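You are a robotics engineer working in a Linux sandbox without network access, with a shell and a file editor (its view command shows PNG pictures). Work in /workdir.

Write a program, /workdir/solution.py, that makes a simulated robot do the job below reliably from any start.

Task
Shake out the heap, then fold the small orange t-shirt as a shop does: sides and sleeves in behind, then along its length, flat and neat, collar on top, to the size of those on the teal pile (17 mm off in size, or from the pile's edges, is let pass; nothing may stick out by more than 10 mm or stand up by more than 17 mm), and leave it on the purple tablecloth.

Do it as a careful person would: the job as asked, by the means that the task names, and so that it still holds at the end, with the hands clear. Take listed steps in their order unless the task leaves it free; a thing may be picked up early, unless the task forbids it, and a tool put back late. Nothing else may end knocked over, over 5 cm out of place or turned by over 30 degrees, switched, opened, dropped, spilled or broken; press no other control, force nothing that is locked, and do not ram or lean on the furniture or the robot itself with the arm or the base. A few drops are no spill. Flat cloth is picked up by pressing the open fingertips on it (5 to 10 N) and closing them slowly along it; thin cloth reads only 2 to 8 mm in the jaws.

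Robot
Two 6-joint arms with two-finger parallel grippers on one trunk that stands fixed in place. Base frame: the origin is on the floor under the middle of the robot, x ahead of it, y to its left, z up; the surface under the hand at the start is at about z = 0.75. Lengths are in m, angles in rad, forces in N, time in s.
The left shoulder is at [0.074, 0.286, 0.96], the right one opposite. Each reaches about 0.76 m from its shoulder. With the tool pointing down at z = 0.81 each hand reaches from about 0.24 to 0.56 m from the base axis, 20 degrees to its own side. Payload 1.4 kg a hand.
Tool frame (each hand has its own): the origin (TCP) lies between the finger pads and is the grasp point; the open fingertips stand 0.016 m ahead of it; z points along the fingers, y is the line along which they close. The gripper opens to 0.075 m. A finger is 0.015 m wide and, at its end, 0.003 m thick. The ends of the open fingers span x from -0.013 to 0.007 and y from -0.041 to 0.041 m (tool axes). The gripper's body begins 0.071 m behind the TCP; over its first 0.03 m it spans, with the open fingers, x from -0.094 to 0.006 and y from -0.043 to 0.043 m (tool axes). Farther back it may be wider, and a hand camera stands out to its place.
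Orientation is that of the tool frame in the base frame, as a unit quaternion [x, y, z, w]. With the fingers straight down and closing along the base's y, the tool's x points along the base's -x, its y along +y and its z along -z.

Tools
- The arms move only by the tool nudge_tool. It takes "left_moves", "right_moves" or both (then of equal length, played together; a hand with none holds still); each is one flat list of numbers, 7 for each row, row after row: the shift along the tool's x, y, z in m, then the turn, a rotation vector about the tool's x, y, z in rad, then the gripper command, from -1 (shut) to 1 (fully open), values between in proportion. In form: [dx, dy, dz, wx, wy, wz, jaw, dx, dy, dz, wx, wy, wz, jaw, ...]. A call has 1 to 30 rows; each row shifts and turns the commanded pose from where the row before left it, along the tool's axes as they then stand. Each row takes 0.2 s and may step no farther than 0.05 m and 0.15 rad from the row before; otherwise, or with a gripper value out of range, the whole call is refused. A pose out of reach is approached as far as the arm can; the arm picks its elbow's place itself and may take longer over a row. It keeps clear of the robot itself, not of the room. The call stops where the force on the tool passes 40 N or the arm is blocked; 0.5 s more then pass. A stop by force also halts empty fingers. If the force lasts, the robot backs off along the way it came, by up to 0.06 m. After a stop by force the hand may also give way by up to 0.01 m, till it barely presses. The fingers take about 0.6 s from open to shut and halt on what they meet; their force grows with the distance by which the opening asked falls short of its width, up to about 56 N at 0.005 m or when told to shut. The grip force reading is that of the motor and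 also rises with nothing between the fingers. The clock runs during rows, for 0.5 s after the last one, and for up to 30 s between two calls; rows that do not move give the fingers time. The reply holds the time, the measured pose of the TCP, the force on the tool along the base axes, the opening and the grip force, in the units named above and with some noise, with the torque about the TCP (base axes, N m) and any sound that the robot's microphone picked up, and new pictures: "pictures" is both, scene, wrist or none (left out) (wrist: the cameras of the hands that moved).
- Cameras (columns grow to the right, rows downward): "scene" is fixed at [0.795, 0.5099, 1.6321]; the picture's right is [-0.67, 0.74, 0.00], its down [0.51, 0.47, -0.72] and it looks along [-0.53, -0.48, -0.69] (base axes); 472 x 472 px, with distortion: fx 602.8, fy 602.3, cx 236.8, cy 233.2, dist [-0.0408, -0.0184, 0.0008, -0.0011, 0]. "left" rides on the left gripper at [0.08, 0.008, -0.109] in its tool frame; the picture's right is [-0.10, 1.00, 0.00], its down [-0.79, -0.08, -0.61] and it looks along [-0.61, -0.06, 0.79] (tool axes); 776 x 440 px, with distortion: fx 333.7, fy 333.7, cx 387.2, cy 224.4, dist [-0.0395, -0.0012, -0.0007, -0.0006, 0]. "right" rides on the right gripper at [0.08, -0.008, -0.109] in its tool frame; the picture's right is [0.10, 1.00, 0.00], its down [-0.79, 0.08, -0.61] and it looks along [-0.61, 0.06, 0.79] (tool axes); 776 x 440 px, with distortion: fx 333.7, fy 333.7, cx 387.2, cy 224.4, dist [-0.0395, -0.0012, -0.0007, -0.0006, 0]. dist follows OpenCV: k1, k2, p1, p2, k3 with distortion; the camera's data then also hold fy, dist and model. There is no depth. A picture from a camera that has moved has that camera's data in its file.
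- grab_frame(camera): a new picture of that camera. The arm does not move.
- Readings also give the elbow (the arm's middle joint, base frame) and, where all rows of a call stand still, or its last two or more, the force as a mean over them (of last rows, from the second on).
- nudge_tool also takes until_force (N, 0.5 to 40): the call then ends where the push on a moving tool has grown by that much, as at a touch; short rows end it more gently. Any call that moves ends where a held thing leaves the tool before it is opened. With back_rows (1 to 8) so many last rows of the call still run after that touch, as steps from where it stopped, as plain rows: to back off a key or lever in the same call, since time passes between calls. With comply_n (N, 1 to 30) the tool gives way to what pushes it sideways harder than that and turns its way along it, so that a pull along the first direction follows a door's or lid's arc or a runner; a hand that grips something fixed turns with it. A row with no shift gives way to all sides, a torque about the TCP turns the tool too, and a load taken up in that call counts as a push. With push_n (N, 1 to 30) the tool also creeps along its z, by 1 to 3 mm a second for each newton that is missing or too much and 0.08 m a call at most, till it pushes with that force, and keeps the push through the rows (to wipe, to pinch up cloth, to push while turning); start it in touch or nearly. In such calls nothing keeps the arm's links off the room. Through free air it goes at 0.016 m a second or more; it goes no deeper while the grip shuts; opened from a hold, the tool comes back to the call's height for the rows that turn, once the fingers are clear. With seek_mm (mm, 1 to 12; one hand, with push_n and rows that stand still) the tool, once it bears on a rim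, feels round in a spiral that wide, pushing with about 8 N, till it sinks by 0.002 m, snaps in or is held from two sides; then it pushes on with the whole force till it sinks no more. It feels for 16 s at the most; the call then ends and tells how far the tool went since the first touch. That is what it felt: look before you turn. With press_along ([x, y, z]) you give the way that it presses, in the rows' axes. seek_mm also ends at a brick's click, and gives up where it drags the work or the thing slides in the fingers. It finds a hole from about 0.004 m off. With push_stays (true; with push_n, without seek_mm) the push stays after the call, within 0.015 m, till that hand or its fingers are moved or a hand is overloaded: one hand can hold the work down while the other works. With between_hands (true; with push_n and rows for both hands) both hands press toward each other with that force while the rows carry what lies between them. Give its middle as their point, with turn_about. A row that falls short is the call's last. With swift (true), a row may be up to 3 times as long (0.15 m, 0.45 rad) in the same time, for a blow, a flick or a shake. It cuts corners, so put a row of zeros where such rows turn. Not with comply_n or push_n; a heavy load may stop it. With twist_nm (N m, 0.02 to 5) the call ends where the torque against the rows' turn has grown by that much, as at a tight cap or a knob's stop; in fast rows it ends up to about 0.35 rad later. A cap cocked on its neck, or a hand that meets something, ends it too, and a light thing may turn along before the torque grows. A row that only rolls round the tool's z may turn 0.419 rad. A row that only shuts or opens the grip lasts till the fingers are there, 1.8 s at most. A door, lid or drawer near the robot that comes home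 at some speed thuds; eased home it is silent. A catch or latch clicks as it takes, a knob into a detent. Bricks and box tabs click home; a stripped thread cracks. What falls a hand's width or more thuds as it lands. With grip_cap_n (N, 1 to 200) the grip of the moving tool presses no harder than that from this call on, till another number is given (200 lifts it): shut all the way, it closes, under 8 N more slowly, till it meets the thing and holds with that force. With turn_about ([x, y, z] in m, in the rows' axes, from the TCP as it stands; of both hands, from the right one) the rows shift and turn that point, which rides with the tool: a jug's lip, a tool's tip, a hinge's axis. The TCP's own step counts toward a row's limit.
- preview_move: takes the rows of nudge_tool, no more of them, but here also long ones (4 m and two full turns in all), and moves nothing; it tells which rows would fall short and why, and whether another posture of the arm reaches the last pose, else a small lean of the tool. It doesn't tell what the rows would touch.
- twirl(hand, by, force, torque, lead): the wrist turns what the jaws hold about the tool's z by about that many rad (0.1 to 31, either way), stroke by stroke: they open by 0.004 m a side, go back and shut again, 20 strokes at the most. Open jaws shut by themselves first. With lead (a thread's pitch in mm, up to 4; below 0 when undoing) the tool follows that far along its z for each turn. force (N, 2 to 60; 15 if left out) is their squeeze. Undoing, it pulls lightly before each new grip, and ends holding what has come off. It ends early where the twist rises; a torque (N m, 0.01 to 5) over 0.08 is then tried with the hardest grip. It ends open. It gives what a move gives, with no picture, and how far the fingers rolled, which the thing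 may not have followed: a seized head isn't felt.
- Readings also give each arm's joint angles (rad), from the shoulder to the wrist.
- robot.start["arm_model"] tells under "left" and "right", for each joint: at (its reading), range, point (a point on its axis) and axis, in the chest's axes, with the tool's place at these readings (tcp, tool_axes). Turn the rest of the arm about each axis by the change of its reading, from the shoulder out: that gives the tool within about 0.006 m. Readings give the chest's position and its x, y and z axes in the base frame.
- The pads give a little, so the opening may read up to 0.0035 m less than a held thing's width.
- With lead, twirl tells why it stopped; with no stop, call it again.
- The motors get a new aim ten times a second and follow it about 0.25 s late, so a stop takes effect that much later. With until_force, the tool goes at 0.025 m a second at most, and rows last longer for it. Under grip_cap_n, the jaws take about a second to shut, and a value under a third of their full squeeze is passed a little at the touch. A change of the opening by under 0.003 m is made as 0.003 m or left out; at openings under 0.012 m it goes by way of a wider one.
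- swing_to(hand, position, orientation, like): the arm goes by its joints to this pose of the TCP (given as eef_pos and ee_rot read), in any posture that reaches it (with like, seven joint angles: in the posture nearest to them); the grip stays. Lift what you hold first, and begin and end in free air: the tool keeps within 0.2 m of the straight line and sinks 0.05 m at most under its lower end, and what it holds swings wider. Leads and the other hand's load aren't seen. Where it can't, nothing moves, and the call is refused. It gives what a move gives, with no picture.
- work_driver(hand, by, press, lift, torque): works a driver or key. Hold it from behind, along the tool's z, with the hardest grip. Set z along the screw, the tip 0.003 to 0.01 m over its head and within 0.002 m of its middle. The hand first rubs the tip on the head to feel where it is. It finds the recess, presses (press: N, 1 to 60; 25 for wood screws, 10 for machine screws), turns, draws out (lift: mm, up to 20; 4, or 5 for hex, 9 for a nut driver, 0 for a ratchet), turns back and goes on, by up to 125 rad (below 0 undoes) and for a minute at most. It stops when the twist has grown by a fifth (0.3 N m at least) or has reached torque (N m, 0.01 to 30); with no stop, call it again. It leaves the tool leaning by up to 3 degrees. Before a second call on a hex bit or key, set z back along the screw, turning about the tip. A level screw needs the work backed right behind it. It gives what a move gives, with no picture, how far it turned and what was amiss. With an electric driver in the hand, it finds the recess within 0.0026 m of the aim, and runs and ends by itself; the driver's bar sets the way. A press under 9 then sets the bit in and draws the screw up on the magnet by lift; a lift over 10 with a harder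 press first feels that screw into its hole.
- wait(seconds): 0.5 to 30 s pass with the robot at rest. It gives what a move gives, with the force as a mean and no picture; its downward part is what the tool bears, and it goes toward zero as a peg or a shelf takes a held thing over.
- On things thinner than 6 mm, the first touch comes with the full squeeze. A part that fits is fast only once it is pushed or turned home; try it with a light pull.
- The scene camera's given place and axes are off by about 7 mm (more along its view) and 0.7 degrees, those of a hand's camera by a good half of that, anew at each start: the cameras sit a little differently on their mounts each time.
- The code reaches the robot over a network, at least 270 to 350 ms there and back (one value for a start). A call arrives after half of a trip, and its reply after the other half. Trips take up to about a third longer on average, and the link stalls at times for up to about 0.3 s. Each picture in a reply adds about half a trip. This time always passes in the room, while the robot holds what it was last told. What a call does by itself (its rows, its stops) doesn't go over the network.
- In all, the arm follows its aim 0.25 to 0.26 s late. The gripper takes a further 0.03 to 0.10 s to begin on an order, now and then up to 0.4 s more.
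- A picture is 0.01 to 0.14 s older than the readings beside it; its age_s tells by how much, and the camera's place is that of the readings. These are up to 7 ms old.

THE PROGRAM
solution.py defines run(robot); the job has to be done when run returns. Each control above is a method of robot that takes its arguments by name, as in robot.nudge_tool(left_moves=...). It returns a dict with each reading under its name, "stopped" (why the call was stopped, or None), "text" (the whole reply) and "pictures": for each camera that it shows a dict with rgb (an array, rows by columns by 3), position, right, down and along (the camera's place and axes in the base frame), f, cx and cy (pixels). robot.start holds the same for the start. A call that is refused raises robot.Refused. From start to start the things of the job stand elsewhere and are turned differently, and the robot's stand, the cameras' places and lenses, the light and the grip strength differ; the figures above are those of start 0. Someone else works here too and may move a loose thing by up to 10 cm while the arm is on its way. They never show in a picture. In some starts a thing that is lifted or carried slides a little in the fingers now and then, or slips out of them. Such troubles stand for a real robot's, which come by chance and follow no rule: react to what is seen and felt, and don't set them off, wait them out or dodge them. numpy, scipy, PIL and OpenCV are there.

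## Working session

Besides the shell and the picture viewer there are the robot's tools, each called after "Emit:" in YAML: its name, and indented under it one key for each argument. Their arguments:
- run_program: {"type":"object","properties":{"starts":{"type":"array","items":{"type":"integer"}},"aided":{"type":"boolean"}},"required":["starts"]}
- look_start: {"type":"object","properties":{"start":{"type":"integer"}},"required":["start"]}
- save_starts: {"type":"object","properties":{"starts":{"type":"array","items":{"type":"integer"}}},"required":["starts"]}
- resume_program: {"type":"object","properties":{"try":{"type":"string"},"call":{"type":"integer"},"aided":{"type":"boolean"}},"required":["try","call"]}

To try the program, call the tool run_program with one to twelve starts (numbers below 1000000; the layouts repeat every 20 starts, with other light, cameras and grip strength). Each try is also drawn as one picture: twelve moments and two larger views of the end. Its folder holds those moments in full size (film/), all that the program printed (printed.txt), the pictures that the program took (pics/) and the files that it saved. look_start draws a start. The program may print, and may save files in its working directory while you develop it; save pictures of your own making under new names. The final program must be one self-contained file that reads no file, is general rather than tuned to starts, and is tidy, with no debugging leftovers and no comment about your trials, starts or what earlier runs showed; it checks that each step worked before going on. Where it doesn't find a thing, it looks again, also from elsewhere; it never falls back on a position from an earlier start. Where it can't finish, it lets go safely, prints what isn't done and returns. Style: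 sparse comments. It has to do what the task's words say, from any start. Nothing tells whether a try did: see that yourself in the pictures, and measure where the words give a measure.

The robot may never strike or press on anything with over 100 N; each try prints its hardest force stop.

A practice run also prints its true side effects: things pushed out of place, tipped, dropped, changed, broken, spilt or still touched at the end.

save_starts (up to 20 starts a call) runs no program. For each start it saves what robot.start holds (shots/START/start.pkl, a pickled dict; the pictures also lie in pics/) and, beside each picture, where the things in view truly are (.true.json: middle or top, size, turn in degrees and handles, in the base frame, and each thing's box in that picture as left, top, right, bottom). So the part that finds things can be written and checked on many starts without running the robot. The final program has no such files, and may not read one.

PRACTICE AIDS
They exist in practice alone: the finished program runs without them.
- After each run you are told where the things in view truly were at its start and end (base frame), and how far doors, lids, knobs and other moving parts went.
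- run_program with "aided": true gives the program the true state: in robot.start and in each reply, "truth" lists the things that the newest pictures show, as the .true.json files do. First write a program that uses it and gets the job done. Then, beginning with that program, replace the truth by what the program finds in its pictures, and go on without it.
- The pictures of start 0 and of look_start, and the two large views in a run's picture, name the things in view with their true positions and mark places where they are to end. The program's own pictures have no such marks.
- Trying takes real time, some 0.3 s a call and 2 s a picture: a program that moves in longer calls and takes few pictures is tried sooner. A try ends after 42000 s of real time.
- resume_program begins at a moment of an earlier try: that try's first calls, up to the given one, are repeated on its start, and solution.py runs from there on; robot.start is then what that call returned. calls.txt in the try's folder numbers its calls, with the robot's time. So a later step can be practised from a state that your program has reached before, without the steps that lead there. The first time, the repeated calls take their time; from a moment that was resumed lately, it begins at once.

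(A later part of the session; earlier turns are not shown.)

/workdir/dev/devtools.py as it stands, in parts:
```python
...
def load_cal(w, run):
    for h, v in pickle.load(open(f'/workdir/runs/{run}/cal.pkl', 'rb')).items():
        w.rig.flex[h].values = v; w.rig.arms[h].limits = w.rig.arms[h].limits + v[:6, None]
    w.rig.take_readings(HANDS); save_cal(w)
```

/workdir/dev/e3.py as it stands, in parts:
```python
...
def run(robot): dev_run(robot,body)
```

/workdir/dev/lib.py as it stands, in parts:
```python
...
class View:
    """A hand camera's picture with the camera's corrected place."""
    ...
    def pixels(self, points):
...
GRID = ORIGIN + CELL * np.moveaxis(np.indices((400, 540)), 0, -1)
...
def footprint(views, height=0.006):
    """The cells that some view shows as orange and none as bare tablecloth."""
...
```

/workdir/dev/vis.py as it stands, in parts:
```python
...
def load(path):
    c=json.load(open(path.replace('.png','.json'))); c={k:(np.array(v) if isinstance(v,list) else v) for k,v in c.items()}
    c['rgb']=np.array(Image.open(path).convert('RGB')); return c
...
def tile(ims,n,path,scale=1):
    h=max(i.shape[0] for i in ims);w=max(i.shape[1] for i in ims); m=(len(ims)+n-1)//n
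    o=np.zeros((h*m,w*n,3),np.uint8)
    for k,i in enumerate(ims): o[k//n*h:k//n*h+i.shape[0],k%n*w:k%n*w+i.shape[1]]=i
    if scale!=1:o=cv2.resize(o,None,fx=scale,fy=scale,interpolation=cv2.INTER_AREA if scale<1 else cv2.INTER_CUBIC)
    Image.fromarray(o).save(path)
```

Emit:
run_program:
  starts: [0,1,2,3,4,5,6,7,8,9,10,11]
  aided: true

```text
start 0: the program ran to its end; ended at 307 s after 124 calls; force stops 0; side effects: none; picture: runs/008_start0/film.png
truly, at the start (base frame, m): purple tablecloth top [0.48, -0.14, 0.75], turned -90.0 degrees; small orange t-shirt middle [0.365, 0.132, 0.784], its own corners (two of the hem, then the upper outer ends) [[0.435, 0.139, 0.752], [0.377, 0.129, 0.751], [0.331, 0.229, 0.751], [0.417, 0.056, 0.751]], the middle of its top edge [0.277, 0.154, 0.752], 20% lying open
truly, at the end (base frame, m): purple tablecloth top [0.48, -0.14, 0.75], turned -90.0 degrees; small orange t-shirt middle [0.453, -0.185, 0.759], its own corners (two of the hem, then the upper outer ends) [[0.674, -0.098, 0.754], [0.65, -0.317, 0.752], [0.346, -0.245, 0.751], [0.337, -0.086, 0.762]], the middle of its top edge [0.254, -0.196, 0.759], 69% lying open

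start 1: the program ran to its end; ended at 352 s after 155 calls; force stops 0; side effects: none; picture: runs/008_start1/film.png
truly, at the start (base frame, m): purple tablecloth top [0.48, -0.14, 0.75], turned -90.0 degrees; small orange t-shirt middle [0.365, 0.132, 0.784], its own corners (two of the hem, then the upper outer ends) [[0.435, 0.139, 0.752], [0.377, 0.129, 0.751], [0.331, 0.229, 0.751], [0.417, 0.056, 0.751]], the middle of its top edge [0.277, 0.154, 0.752], 20% lying open; folded teal t-shirt middle [0.711, 0.139, 0.781], turned -102.0 degrees; folded teal t-shirt middle [0.707, 0.128, 0.76], turned -104.0 degrees
truly, at the end (base frame, m): purple tablecloth top [0.48, -0.14, 0.75], turned -90.0 degrees; small orange t-shirt middle [0.285, -0.12, 0.757], its own corners (two of the hem, then the upper outer ends) [[0.431, -0.06, 0.761], [0.239, 0.143, 0.77], [0.439, -0.051, 0.755], [0.268, -0.349, 0.758]], the middle of its top edge [0.316, -0.275, 0.752], 50% lying open

start 2: the program ran to its end; ended at 259 s after 113 calls; force stops 0; side effects: none; picture: runs/008_start2/film.png
truly, at the start (base frame, m): purple tablecloth top [0.48, -0.14, 0.75], turned -90.0 degrees; small orange t-shirt middle [0.365, 0.132, 0.784], its own corners (two of the hem, then the upper outer ends) [[0.435, 0.139, 0.752], [0.377, 0.129, 0.751], [0.331, 0.229, 0.751], [0.417, 0.056, 0.751]], the middle of its top edge [0.277, 0.154, 0.752], 20% lying open; folded teal t-shirt middle [0.711, 0.134, 0.781], turned -94.0 degrees; folded teal t-shirt middle [0.709, 0.122, 0.76], turned -96.0 degrees
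truly, at the end (base frame, m): purple tablecloth top [0.48, -0.14, 0.75], turned -90.0 degrees; small orange t-shirt middle [0.335, -0.129, 0.756], its own corners (two of the hem, then the upper outer ends) [[0.413, -0.096, 0.761], [0.228, 0.112, 0.76], [0.537, -0.013, 0.758], [0.218, -0.347, 0.751]], the middle of its top edge [0.453, -0.257, 0.752], 66% lying open

start 3: the program ran to its end; ended at 297 s after 132 calls; force stops 0; side effects: none; picture: runs/008_start3/film.png
truly, at the start (base frame, m): purple tablecloth top [0.48, -0.14, 0.75], turned -90.0 degrees; small orange t-shirt middle [0.365, 0.132, 0.784], its own corners (two of the hem, then the upper outer ends) [[0.435, 0.139, 0.752], [0.377, 0.129, 0.751], [0.331, 0.229, 0.751], [0.417, 0.056, 0.751]], the middle of its top edge [0.277, 0.154, 0.752], 20% lying open; folded teal t-shirt middle [0.702, 0.141, 0.781], turned -97.0 degrees; folded teal t-shirt middle [0.7, 0.127, 0.76], turned -99.0 degrees
truly, at the end (base frame, m): purple tablecloth top [0.48, -0.14, 0.75], turned -90.0 degrees; small orange t-shirt middle [0.368, -0.087, 0.767], its own corners (two of the hem, then the upper outer ends) [[0.222, -0.318, 0.761], [0.329, -0.061, 0.771], [0.494, 0.042, 0.757], [0.369, -0.002, 0.795]], the middle of its top edge [0.373, 0.074, 0.762], 32% lying open

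start 4: the program ran to its end; ended at 340 s after 151 calls; force stops 0; side effects: none; picture: runs/008_start4/film.png
truly, at the start (base frame, m): purple tablecloth top [0.48, -0.14, 0.75], turned -90.0 degrees; small orange t-shirt middle [0.375, 0.148, 0.784], its own corners (two of the hem, then the upper outer ends) [[0.305, 0.14, 0.752], [0.363, 0.151, 0.751], [0.409, 0.051, 0.751], [0.323, 0.224, 0.751]], the middle of its top edge [0.463, 0.126, 0.752], 19% lying open; folded teal t-shirt middle [0.686, 0.072, 0.781], turned -62.0 degrees; folded teal t-shirt middle [0.688, 0.06, 0.76], turned -64.0 degrees
truly, at the end (base frame, m): purple tablecloth top [0.48, -0.14, 0.75], turned -90.0 degrees; small orange t-shirt middle [0.312, -0.135, 0.756], its own corners (two of the hem, then the upper outer ends) [[0.219, -0.4, 0.756], [0.404, -0.168, 0.763], [0.183, 0.089, 0.752], [0.513, -0.245, 0.761]], the middle of its top edge [0.415, -0.001, 0.755], 63% lying open

start 5: the program ran to its end; ended at 302 s after 129 calls; force stops 0; side effects: none; picture: runs/008_start5/film.png
truly, at the start (base frame, m): purple tablecloth top [0.48, -0.14, 0.75], turned -90.0 degrees; small orange t-shirt middle [0.365, 0.132, 0.784], its own corners (two of the hem, then the upper outer ends) [[0.435, 0.139, 0.752], [0.377, 0.129, 0.751], [0.331, 0.229, 0.751], [0.417, 0.056, 0.751]], the middle of its top edge [0.277, 0.154, 0.752], 20% lying open; folded teal t-shirt middle [0.661, 0.133, 0.781], turned -110.0 degrees; folded teal t-shirt middle [0.656, 0.129, 0.76], turned -113.0 degrees
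truly, at the end (base frame, m): purple tablecloth top [0.48, -0.14, 0.75], turned -90.0 degrees; small orange t-shirt middle [0.325, -0.11, 0.757], its own corners (two of the hem, then the upper outer ends) [[0.211, -0.353, 0.758], [0.403, -0.14, 0.765], [0.255, 0.146, 0.771], [0.499, -0.263, 0.758]], the middle of its top edge [0.445, -0.004, 0.753], 62% lying open

start 6: the program ran to its end; ended at 384 s after 167 calls; force stops 0; side effects: none; picture: runs/008_start6/film.png
truly, at the start (base frame, m): purple tablecloth top [0.48, -0.14, 0.75], turned -90.0 degrees; small orange t-shirt middle [0.375, 0.148, 0.784], its own corners (two of the hem, then the upper outer ends) [[0.305, 0.14, 0.752], [0.363, 0.151, 0.751], [0.409, 0.051, 0.751], [0.323, 0.224, 0.751]], the middle of its top edge [0.463, 0.126, 0.752], 19% lying open; folded teal t-shirt middle [0.664, 0.122, 0.781], turned -77.0 degrees; folded teal t-shirt middle [0.666, 0.12, 0.76], turned -79.0 degrees
truly, at the end (base frame, m): purple tablecloth top [0.48, -0.14, 0.75], turned -90.0 degrees; small orange t-shirt middle [0.333, -0.121, 0.756], its own corners (two of the hem, then the upper outer ends) [[0.417, -0.082, 0.76], [0.253, 0.139, 0.762], [0.522, -0.019, 0.756], [0.29, -0.322, 0.758]], the middle of its top edge [0.437, -0.259, 0.752], 63% lying open

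start 7: the program ran to its end; ended at 354 s after 150 calls; force stops 0; side effects: none; picture: runs/008_start7/film.png
truly, at the start (base frame, m): purple tablecloth top [0.48, -0.14, 0.75], turned -90.0 degrees; small orange t-shirt middle [0.365, 0.132, 0.784], its own corners (two of the hem, then the upper outer ends) [[0.435, 0.139, 0.752], [0.377, 0.129, 0.751], [0.331, 0.229, 0.751], [0.417, 0.056, 0.751]], the middle of its top edge [0.277, 0.154, 0.752], 20% lying open; folded teal t-shirt middle [0.683, 0.124, 0.781], turned -74.0 degrees; folded teal t-shirt middle [0.685, 0.122, 0.76], turned -77.0 degrees
truly, at the end (base frame, m): purple tablecloth top [0.48, -0.14, 0.75], turned -90.0 degrees; small orange t-shirt middle [0.311, -0.138, 0.759], its own corners (two of the hem, then the upper outer ends) [[0.262, 0.133, 0.752], [0.488, -0.022, 0.752], [0.435, -0.333, 0.751], [0.34, -0.139, 0.753]], the middle of its top edge [0.284, -0.309, 0.777], 56% lying open

start 8: the program ran to its end; ended at 326 s after 147 calls; force stops 0; side effects: none; picture: runs/008_start8/film.png
truly, at the start (base frame, m): purple tablecloth top [0.48, -0.14, 0.75], turned -90.0 degrees; small orange t-shirt middle [0.375, 0.148, 0.784], its own corners (two of the hem, then the upper outer ends) [[0.305, 0.14, 0.752], [0.363, 0.151, 0.751], [0.409, 0.051, 0.751], [0.323, 0.224, 0.751]], the middle of its top edge [0.463, 0.126, 0.752], 19% lying open
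truly, at the end (base frame, m): purple tablecloth top [0.48, -0.14, 0.75], turned -90.0 degrees; small orange t-shirt middle [0.312, -0.183, 0.757], its own corners (two of the hem, then the upper outer ends) [[0.392, -0.15, 0.765], [0.168, -0.008, 0.711], [0.472, -0.02, 0.757], [0.248, -0.425, 0.751]], the middle of its top edge [0.43, -0.275, 0.752], 58% lying open

start 9: the program ran to its end; ended at 305 s after 138 calls; force stops 0; side effects: none; picture: runs/008_start9/film.png
truly, at the start (base frame, m): purple tablecloth top [0.48, -0.14, 0.75], turned -90.0 degrees; small orange t-shirt middle [0.365, 0.132, 0.784], its own corners (two of the hem, then the upper outer ends) [[0.435, 0.139, 0.752], [0.377, 0.129, 0.751], [0.331, 0.229, 0.751], [0.417, 0.056, 0.751]], the middle of its top edge [0.277, 0.154, 0.752], 20% lying open; folded teal t-shirt middle [0.658, 0.125, 0.781], turned -64.0 degrees; folded teal t-shirt middle [0.661, 0.115, 0.76], turned -66.0 degrees
truly, at the end (base frame, m): purple tablecloth top [0.48, -0.14, 0.75], turned -90.0 degrees; small orange t-shirt middle [0.286, -0.158, 0.756], its own corners (two of the hem, then the upper outer ends) [[0.255, 0.115, 0.763], [0.433, -0.035, 0.76], [0.359, -0.343, 0.751], [0.413, -0.151, 0.758]], the middle of its top edge [0.235, -0.334, 0.76], 54% lying open

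start 10: the program ran to its end; ended at 226 s after 104 calls; force stops 0; side effects: none; picture: runs/008_start10/film.png
truly, at the start (base frame, m): purple tablecloth top [0.48, -0.14, 0.75], turned -90.0 degrees; small orange t-shirt middle [0.375, 0.148, 0.784], its own corners (two of the hem, then the upper outer ends) [[0.305, 0.14, 0.752], [0.363, 0.151, 0.751], [0.409, 0.051, 0.751], [0.323, 0.224, 0.751]], the middle of its top edge [0.463, 0.126, 0.752], 19% lying open; folded teal t-shirt middle [0.661, 0.094, 0.781], turned -106.0 degrees; folded teal t-shirt middle [0.657, 0.086, 0.76], turned -109.0 degrees
truly, at the end (base frame, m): purple tablecloth top [0.48, -0.14, 0.75], turned -90.0 degrees; small orange t-shirt middle [0.524, -0.241, 0.758], its own corners (two of the hem, then the upper outer ends) [[0.308, -0.319, 0.752], [0.387, -0.021, 0.763], [0.691, -0.1, 0.751], [0.584, -0.485, 0.769]], the middle of its top edge [0.592, -0.247, 0.752], 72% lying open; bagged beige trousers middle [0.652, -0.673, 0.779], turned -103.0 degrees; folded sarong middle [0.653, -0.674, 0.759], turned -103.0 degrees; open laundry bag middle [0.665, -0.677, 0.771]; perfume spray bottle middle [0.929, -0.407, 0.779], turned 173.0 degrees; paper slip middle [0.924, -0.57, 0.751], its own corners [[0.916, -0.529, 0.75], [0.888, -0.593, 0.75], [0.932, -0.612, 0.75], [0.96, -0.548, 0.75]], 100% lying open

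start 11: the program ran to its end; ended at 291 s after 123 calls; force stops 0; side effects: none; picture: runs/008_start11/film.png
truly, at the start (base frame, m): purple tablecloth top [0.48, -0.14, 0.75], turned -90.0 degrees; small orange t-shirt middle [0.375, 0.148, 0.784], its own corners (two of the hem, then the upper outer ends) [[0.305, 0.14, 0.752], [0.363, 0.151, 0.751], [0.409, 0.051, 0.751], [0.323, 0.224, 0.751]], the middle of its top edge [0.463, 0.126, 0.752], 19% lying open; folded teal t-shirt middle [0.669, 0.161, 0.781], turned -76.0 degrees; folded teal t-shirt middle [0.671, 0.159, 0.76], turned -79.0 degrees
truly, at the end (base frame, m): purple tablecloth top [0.48, -0.14, 0.75], turned -90.0 degrees; small orange t-shirt middle [0.284, -0.117, 0.766], its own corners (two of the hem, then the upper outer ends) [[0.326, -0.046, 0.752], [0.292, 0.026, 0.753], [0.338, -0.215, 0.757], [0.424, -0.185, 0.753]], the middle of its top edge [0.244, -0.29, 0.759], 30% lying open
```

```bash
cd /workdir/runs; for i in 0 1 2 3 4 5 6 7 8 9 10 11; do echo "== $i"; grep -E "^(SETBACK|hang|span|area|Trace|END|calib|[A-Za-z]*Error)" 008_start$i/log.txt | cut -c1-110 | tr '\n' ';' | sed -E 's/([0-9]\.[0-9]{3})[0-9]+/\1/g'; echo; done; ls 008_start0
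```

```text
== 0
calibrated 1425 [-0.004 -0.005  0.     0.048  0.003  0.035] [ 0.001 -0.007 -0.004  0.015 -0.031 -0.045];area 0.028 0.2;hang left 0.45 w 0.002 full 0.32;hang right 0.417 w 0.002 full 0.37;hang left 0.39 w 0.002 full 0.29;hang right 0.416 w 0.003 full 0.35;hang left 0.395 w 0.002 full 0.35;span 0.526;area 0.085 0.59;span 0.268;area 0.103 0.69;END cpu 31;
== 1
calibrated 715 [ 0.021 -0.014 -0.003 -0.031  0.005 -0.028] [-0.006  0.    -0.006  0.016  0.012 -0.005];area 0.027 0.2;hang left 0.446 w 0.002 full 0.34;hang right 0.415 w 0.002 full 0.34;hang left 0.415 w 0.001 full 0.32;hang right 0.407 w 0.003 full 0.34;hang left 0.418 w 0.002 full 0.28;span 0.550;area 0.081 0.56;SETBACK the corner is no longer where it was seen;area 0.081 0.56;hang right 0.442 w 0.003 full 0.38;hang left 0.454 w 0.002 full 0.31;span 0.549;area 0.074 0.5;END cpu 33;
== 2
calibrated 771 [-0.002  0.011  0.005  0.01   0.002  0.032] [ 0.014 -0.011 -0.008 -0.011  0.018  0.031];area 0.028 0.2;hang left 0.443 w 0.002 full 0.35;hang right 0.423 w 0.003 full 0.33;hang left 0.464 w 0.002 full 0.31;span 0.556;area 0.097 0.66;SETBACK the corner is no longer where it was seen;area 0.097 0.66;SETBACK a pose was out of reach;area 0.097 0.66;SETBACK a pose was out of reach;area 0.097 0.66;SETBACK a pose was out of reach;area 0.097 0.66;SETBACK a pose was out of reach;END cpu 28;
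== 3
calibrated 502 [ 0.015 -0.023 -0.008 -0.019 -0.012 -0.042] [-0.008 -0.003 -0.005  0.038  0.012  0.053];area 0.027 0.2;hang left 0.455 w 0.002 full 0.33;hang right 0.412 w 0.002 full 0.32;hang left 0.392 w 0.002 full 0.28;hang right 0.434 w 0.002 full 0.34;span 0.515;area 0.079 0.55;SETBACK stopped in row 7 (right hand): the held thing left the tool; the commanded pose is now the measured on;area 0.079 0.55;hang right 0.416 w 0.002 full 0.32;SETBACK stopped in row 7 (left hand): the held thing left the tool; the commanded pose is now the measured one;area 0.042 0.32;SETBACK the shirt is not in view;area 0.042 0.32;SETBACK the shirt is not in view;area 0.042 0.32;END cpu 31;
== 4
calibrated 1643 [-0.008 -0.003 -0.005  0.006  0.035  0.034] [ 0.029 -0.015 -0.008 -0.056  0.015  0.074];area 0.030 0.19;SETBACK the corner is no longer where it was seen;area 0.030 0.19;SETBACK the corner is no longer where it was seen;area 0.028 0.19;hang left 0.448 w 0.003 full 0.32;hang right 0.427 w 0.002 full 0.37;hang left 0.415 w 0.002 full 0.34;hang right 0.457 w 0.003 full 0.31;span 0.547;area 0.081 0.56;SETBACK the corner is no longer where it was seen;area 0.081 0.56;hang right 0.456 w 0.002 full 0.36;hang left 0.438 w 0.002 full 0.4;span 0.558;area 0.092 0.63;END cpu 36;
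== 5
calibrated 2749 [-0.009  0.     0.002  0.023  0.012 -0.064] [ 0.019 -0.007 -0.007 -0.016 -0.021 -0.024];area 0.028 0.2;hang left 0.449 w 0.002 full 0.35;hang right 0.441 w 0.002 full 0.34;span 0.574;area 0.086 0.59;SETBACK the corner is no longer where it was seen;area 0.086 0.59;hang right 0.441 w 0.002 full 0.32;hang left 0.423 w 0.003 full 0.31;hang right 0.473 w 0.002 full 0.3;span 0.553;area 0.090 0.62;END cpu 31;
== 6
calibrated 2453 [ 0.014 -0.011  0.003 -0.02  -0.02  -0.066] [-0.021 -0.001 -0.008  0.04  -0.017  0.067];area 0.028 0.19;hang left 0.444 w 0.003 full 0.34;hang right 0.423 w 0.002 full 0.37;hang left 0.437 w 0.002 full 0.33;span 0.552;area 0.091 0.63;SETBACK the corner is no longer where it was seen;area 0.092 0.63;hang right 0.424 w 0.002 full 0.31;hang left 0.405 w 0.003 full 0.45;hang right 0.407 w 0.003 full 0.28;hang left 0.405 w 0.003 full 0.24;hang right 0.472 w 0.002 full 0.34;span 0.555;area 0.091 0.63;END cpu 36;
== 7
calibrated 1909 [ 0.01  -0.001 -0.002  0.038  0.024  0.011] [ 0.005 -0.006 -0.004  0.039  0.008  0.033];area 0.028 0.2;hang left 0.441 w 0.002 full 0.34;hang right 0.421 w 0.003 full 0.29;hang left 0.433 w 0.002 full 0.36;span 0.517;area 0.075 0.52;span 0.515;area 0.106 0.71;SETBACK stopped in row 7 (right hand): the held thing left the tool; the commanded pose is now the measured on;area 0.105 0.71;hang right 0.48 w 0.003 full 0.36;hang left 0.435 w 0.003 full 0.35;span 0.510;area 0.082 0.56;END cpu 35;
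== 8
calibrated 746 [ 0.02  -0.009 -0.002 -0.06   0.002  0.018] [-0.01  -0.007 -0.009 -0.018 -0.02  -0.007];area 0.028 0.19;hang left 0.432 w 0.003 full 0.35;hang right 0.416 w 0.002 full 0.37;hang left 0.435 w 0.001 full 0.39;span 0.536;area 0.061 0.43;span 0.272;area 0.071 0.5;SETBACK the corner is out of reach;area 0.071 0.5;hang right 0.472 w 0.003 full 0.28;hang left 0.441 w 0.001 full 0.36;span 0.562;area 0.083 0.58;END cpu 32;
== 9
calibrated 392 [-0.018 -0.004 -0.003  0.025 -0.008 -0.062] [ 0.007 -0.01  -0.006 -0.04   0.005 -0.071];area 0.028 0.2;hang left 0.454 w 0.002 full 0.35;hang right 0.471 w 0.003 full 0.33;span 0.553;area 0.089 0.6;span 0.520;area 0.107 0.71;SETBACK stopped in row 6 (left hand): the held thing left the tool; the commanded pose is now the measured one;area 0.107 0.71;hang right 0.474 w 0.002 full 0.3;hang left 0.431 w 0.002 full 0.3;span 0.515;area 0.081 0.54;END cpu 29;
== 10
calibrated 1448 [-0.014 -0.008 -0.006  0.036  0.035  0.084] [ 0.013 -0.019 -0.001 -0.036 -0.048 -0.007];area 0.028 0.19;hang left 0.445 w 0.002 full 0.34;hang right 0.443 w 0.003 full 0.36;span 0.549;area 0.092 0.63;span 0.522;area 0.109 0.72;SETBACK the shirt is not in view;area 0.109 0.72;SETBACK the shirt is not in view;area 0.109 0.72;SETBACK the shirt is not in view;area 0.109 0.72;SETBACK the shirt is not in view;END cpu 34;
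== 11
calibrated 628 [ 0.009 -0.007 -0.003  0.016 -0.01   0.007] [-0.011 -0.004 -0.004  0.049  0.007 -0.019];area 0.028 0.19;hang left 0.445 w 0.002 full 0.34;hang right 0.42 w 0.003 full 0.33;hang left 0.368 w 0.002 full 0.32;hang right 0.307 w 0.003 full 0.33;hang left 0.33 w 0.003 full 0.31;span 0.402;area 0.053 0.38;span 0.433;area 0.041 0.3;END cpu 31;
cal.pkl
calls.txt
d01_cal.pkl
d01_cal.png
d02_look.pkl
d02_look.png
d03_hover.png
d04_tail.pkl
d04_tail.png
d05_hover.png
d06_tail.pkl
d06_tail.png
d07_hover.png
d08_tail.pkl
d08_tail.png
d09_hover.png
d10_tail.pkl
d10_tail.png
d11_hover.png
d12_tail.pkl
d12_tail.png
d13_hover.png
d14_look.pkl
d14_look.png
d15_hover.png
d16_hover.png
d17_look.pkl
d17_look.png
film
film.png
log.txt
pics
printed.txt
rec.pkl
solution.py
```

```bash
cd /workdir/dev; cat > tl.py <<'E'
#!/usr/bin/env python3
import sys,glob,numpy as np
from PIL import Image
from vis import tile
n=int(sys.argv[1]); sc=float(sys.argv[2])
fs=[f for a in sys.argv[3:] for f in sorted(glob.glob('/workdir/runs/'+a))]
ims=[np.array(Image.open(f).convert('RGB')) for f in fs]
ims=[i[55:,40:500] if i.shape[:2]==(400,540) else i for i in ims]
tile(ims,n,'/workdir/pics/a.png',sc); print(len(fs))
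E
chmod +x tl.py; python3 - <<'E'
import glob,subprocess
fs=[]
for i in range(12):
    L=sorted(glob.glob(f'/workdir/runs/008_start{i}/d*.png'))
    k=[j for j,f in enumerate(L) if 'tail' in f][0]
    fs.append([f for f in L[k:] if 'look' in f][0].replace('/workdir/runs/',''))
subprocess.run(['python3','tl.py','4','1']+fs)
E
```

```text
12
```

View /workdir/pics/a.png

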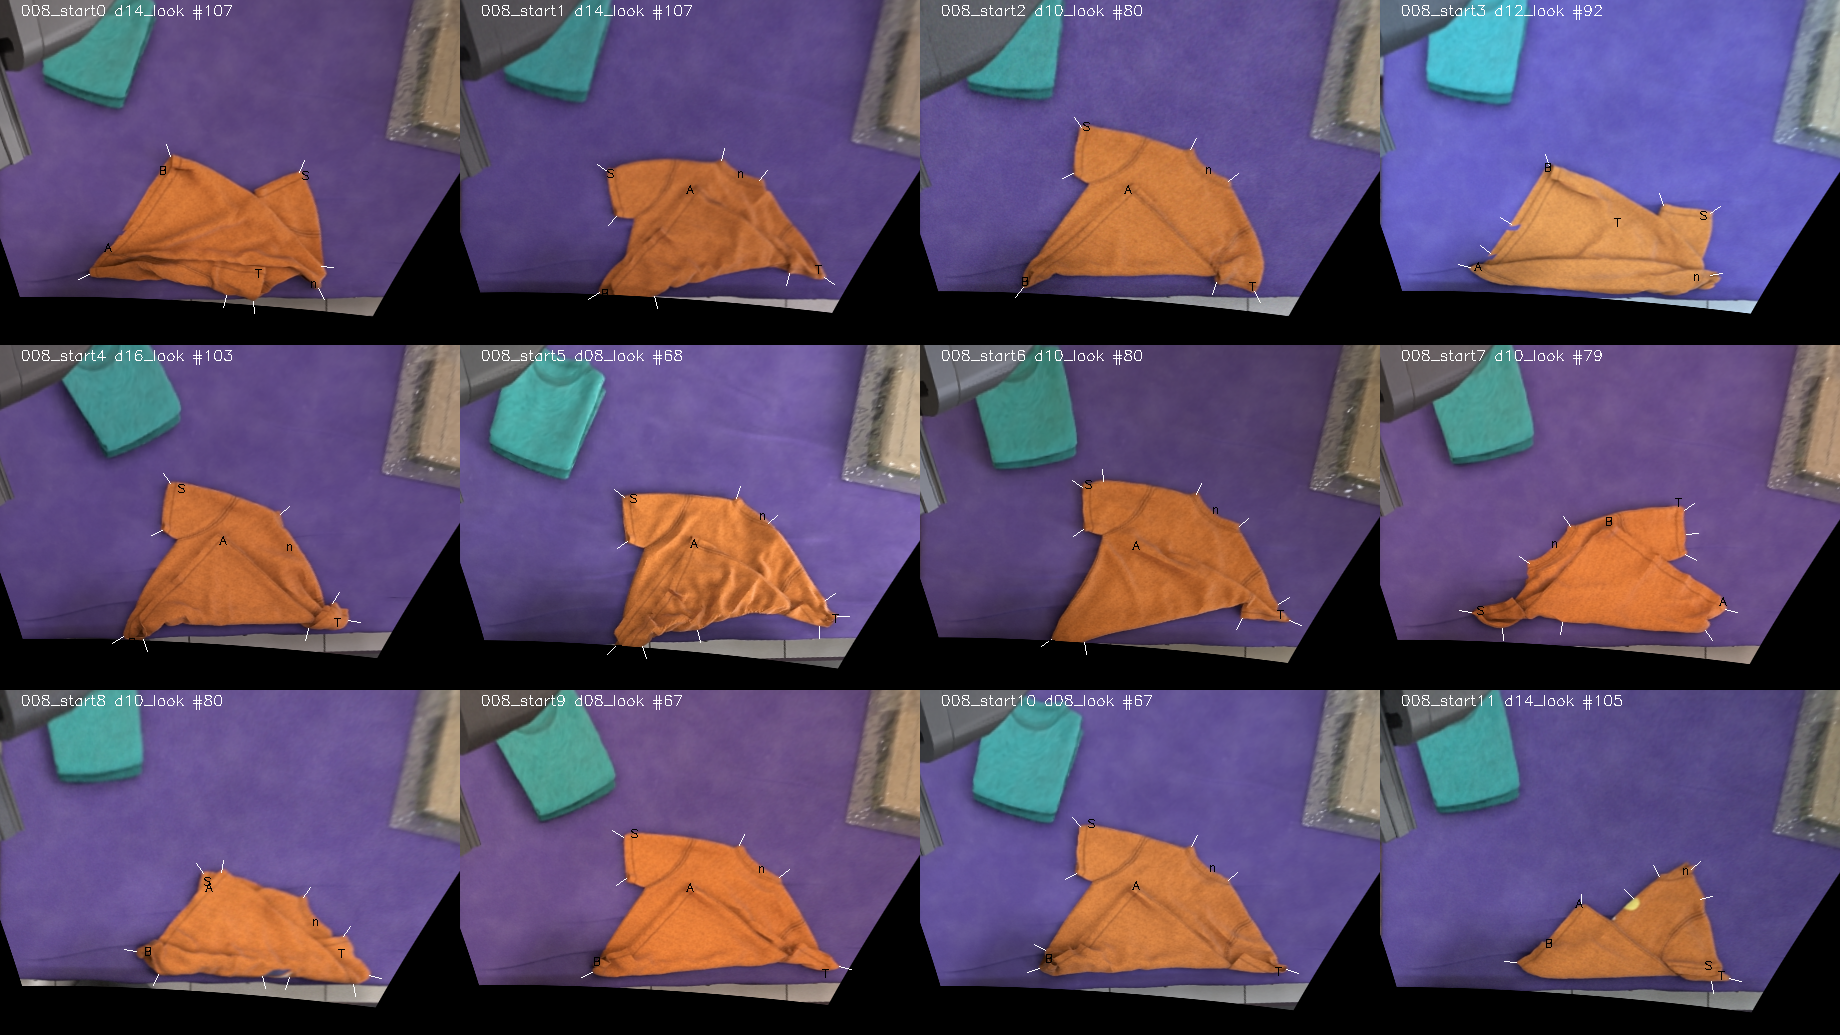

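```bash
cd /workdir/dev; ls ../runs/008_start{7,8,9,10}/d*.png | sed 's/.*start//' | tr '\n' ' '; python3 tl.py 4 1 008_start0/d1[567]*.png 008_start7/d13*.png 008_start8/d13*.png 008_start9/d11*.png 008_start10/d11*.png 008_start1/d1[56]*.png 008_start2/d11*.png 008_start4/d17*.png 008_start5/d09*.png
```

```text
10/d01_cal.png 10/d02_look.png 10/d03_hover.png 10/d04_tail.png 10/d05_hover.png 10/d06_tail.png 10/d07_hover.png 10/d08_look.png 10/d09_hover.png 10/d10_hover.png 10/d11_look.png 10/d12_look.png 10/d13_look.png 10/d14_look.png 7/d01_cal.png 7/d02_look.png 7/d03_hover.png 7/d04_tail.png 7/d05_hover.png 7/d06_tail.png 7/d07_hover.png 7/d08_tail.png 7/d09_hover.png 7/d10_look.png 7/d11_hover.png 7/d12_hover.png 7/d13_look.png 7/d14_hover.png 7/d15_hover.png 7/d16_look.png 7/d17_hover.png 7/d18_tail.png 7/d19_hover.png 7/d20_tail.png 7/d21_hover.png 7/d22_look.png 8/d01_cal.png 8/d02_look.png 8/d03_hover.png 8/d04_tail.png 8/d05_hover.png 8/d06_tail.png 8/d07_hover.png 8/d08_tail.png 8/d09_hover.png 8/d10_look.png 8/d11_hover.png 8/d12_hover.png 8/d13_look.png 8/d14_look.png 8/d15_hover.png 8/d16_tail.png 8/d17_hover.png 8/d18_tail.png 8/d19_hover.png 8/d20_look.png 9/d01_cal.png 9/d02_look.png 9/d03_hover.png 9/d04_tail.png 9/d05_hover.png 9/d06_tail.png 9/d07_hover.png 9/d08_look.png 9/d09_hover.png 9/d10_hover.png 9/d11_look.png 9/d12_hover.png 9/d13_hover.png 9/d14_look.png 9/d15_hover.png 9/d16_tail.png 9/d17_hover.png 9/d18_tail.png 9/d19_hover.png 9/d20_look.png 12
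```

View /workdir/pics/a.png

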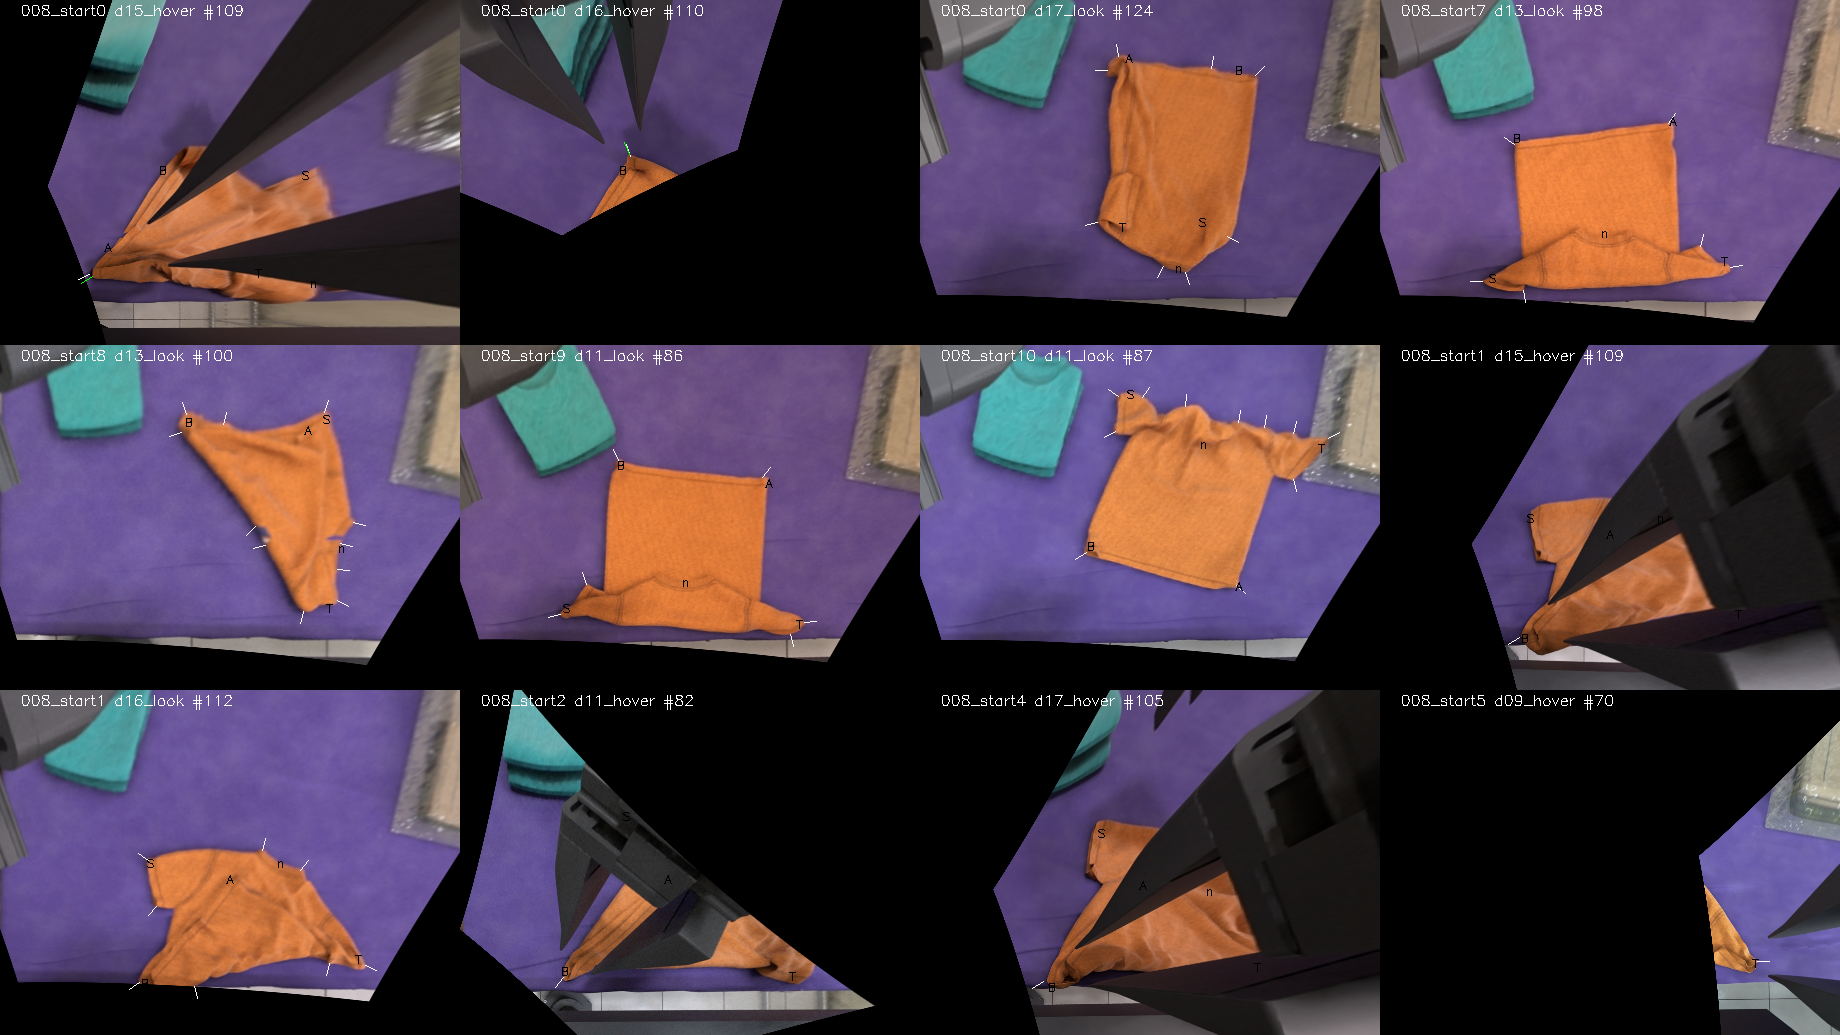

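```bash
cd /workdir/dev; cat > dv.py <<'E'
import pickle,glob,cv2,numpy as np
import lib
from lib import *
from vis import tile
lib.note=print; lib.draw=lambda *a,**k:None
np.set_printoptions(precision=3,suppress=True,linewidth=180)
def loadv(f):
    f=sorted(glob.glob('/workdir/runs/'+f+'*.pkl'))[0] if not f.startswith('/') else f
    ds,t,n=pickle.load(open(f,'rb')); vs=[]
    for d in ds:
        v=View.__new__(View); v.__dict__.update(d); v.rgb=cv2.imdecode(d['rgb'],1); v.free=np.unpackbits(d['free']).reshape(v.rgb.shape[:2]); vs.append(v)
    return vs,t,n
def orth(v,x,y,res=0.001,h=0.005,grid=True):
    X,Y=np.meshgrid(np.arange(x[1],x[0],-res),np.arange(y[1],y[0],-res),indexing='ij')
    px=np.clip(v.pixels(np.stack([X,Y,np.full_like(X,0.75+h)],-1)),-9,9999).astype(np.float32)
    return cv2.remap(v.rgb,px,None,cv2.INTER_CUBIC)
A='/workdir/pics/a.png'
E
python3 - <<'E'
from dv import *
ims=[]
for f in ['008_start7/d13','008_start9/d11','008_start10/d11','008_start2/d10','008_start0/d17','008_start5/d08']:
    vs,t,n=loadv(f); m=GRID[footprint(vs)].mean(0)
    ims.append(orth(vs[1],(m[0]-0.24,m[0]+0.24),(m[1]-0.29,m[1]+0.29))); print(f,t['own_corners'],t['neck'])
tile(ims,3,A)
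print(t)
E
```

```text
008_start7/d13 [[0.547, -0.266, 0.753], [0.514, 0.047, 0.757], [0.234, 0.097, 0.751], [0.267, -0.37, 0.763]] [0.325, -0.128, 0.756]
008_start9/d11 [[0.514, -0.299, 0.761], [0.549, 0.001, 0.766], [0.263, 0.107, 0.757], [0.231, -0.361, 0.755]] [0.316, -0.13, 0.756]
008_start10/d11 [[0.308, -0.319, 0.752], [0.387, -0.021, 0.763], [0.691, -0.1, 0.751], [0.584, -0.485, 0.769]] [0.592, -0.247, 0.752]
008_start2/d10 [[0.413, -0.096, 0.761], [0.228, 0.112, 0.76], [0.537, -0.013, 0.758], [0.218, -0.347, 0.751]] [0.453, -0.257, 0.752]
008_start0/d17 [[0.674, -0.098, 0.754], [0.65, -0.317, 0.752], [0.346, -0.245, 0.751], [0.337, -0.086, 0.762]] [0.254, -0.196, 0.759]
008_start5/d08 [[0.393, -0.148, 0.76], [0.183, 0.003, 0.756], [0.484, -0.026, 0.755], [0.244, -0.432, 0.76]] [0.45, -0.284, 0.759]
{'name': 'small orange t-shirt', 'centre': [0.321, -0.188, 0.758], 'corners': [[0.48, -0.248, 0.76], [0.493, -0.02, 0.752], [0.183, 0.003, 0.756], [0.224, -0.431, 0.755]], 'top_z': 0.793, 'own_corners': [[0.393, -0.148, 0.76], [0.183, 0.003, 0.756], [0.484, -0.026, 0.755], [0.244, -0.432, 0.76]], 'lies_open': 0.59, 'neck': [0.45, -0.284, 0.759]}
```

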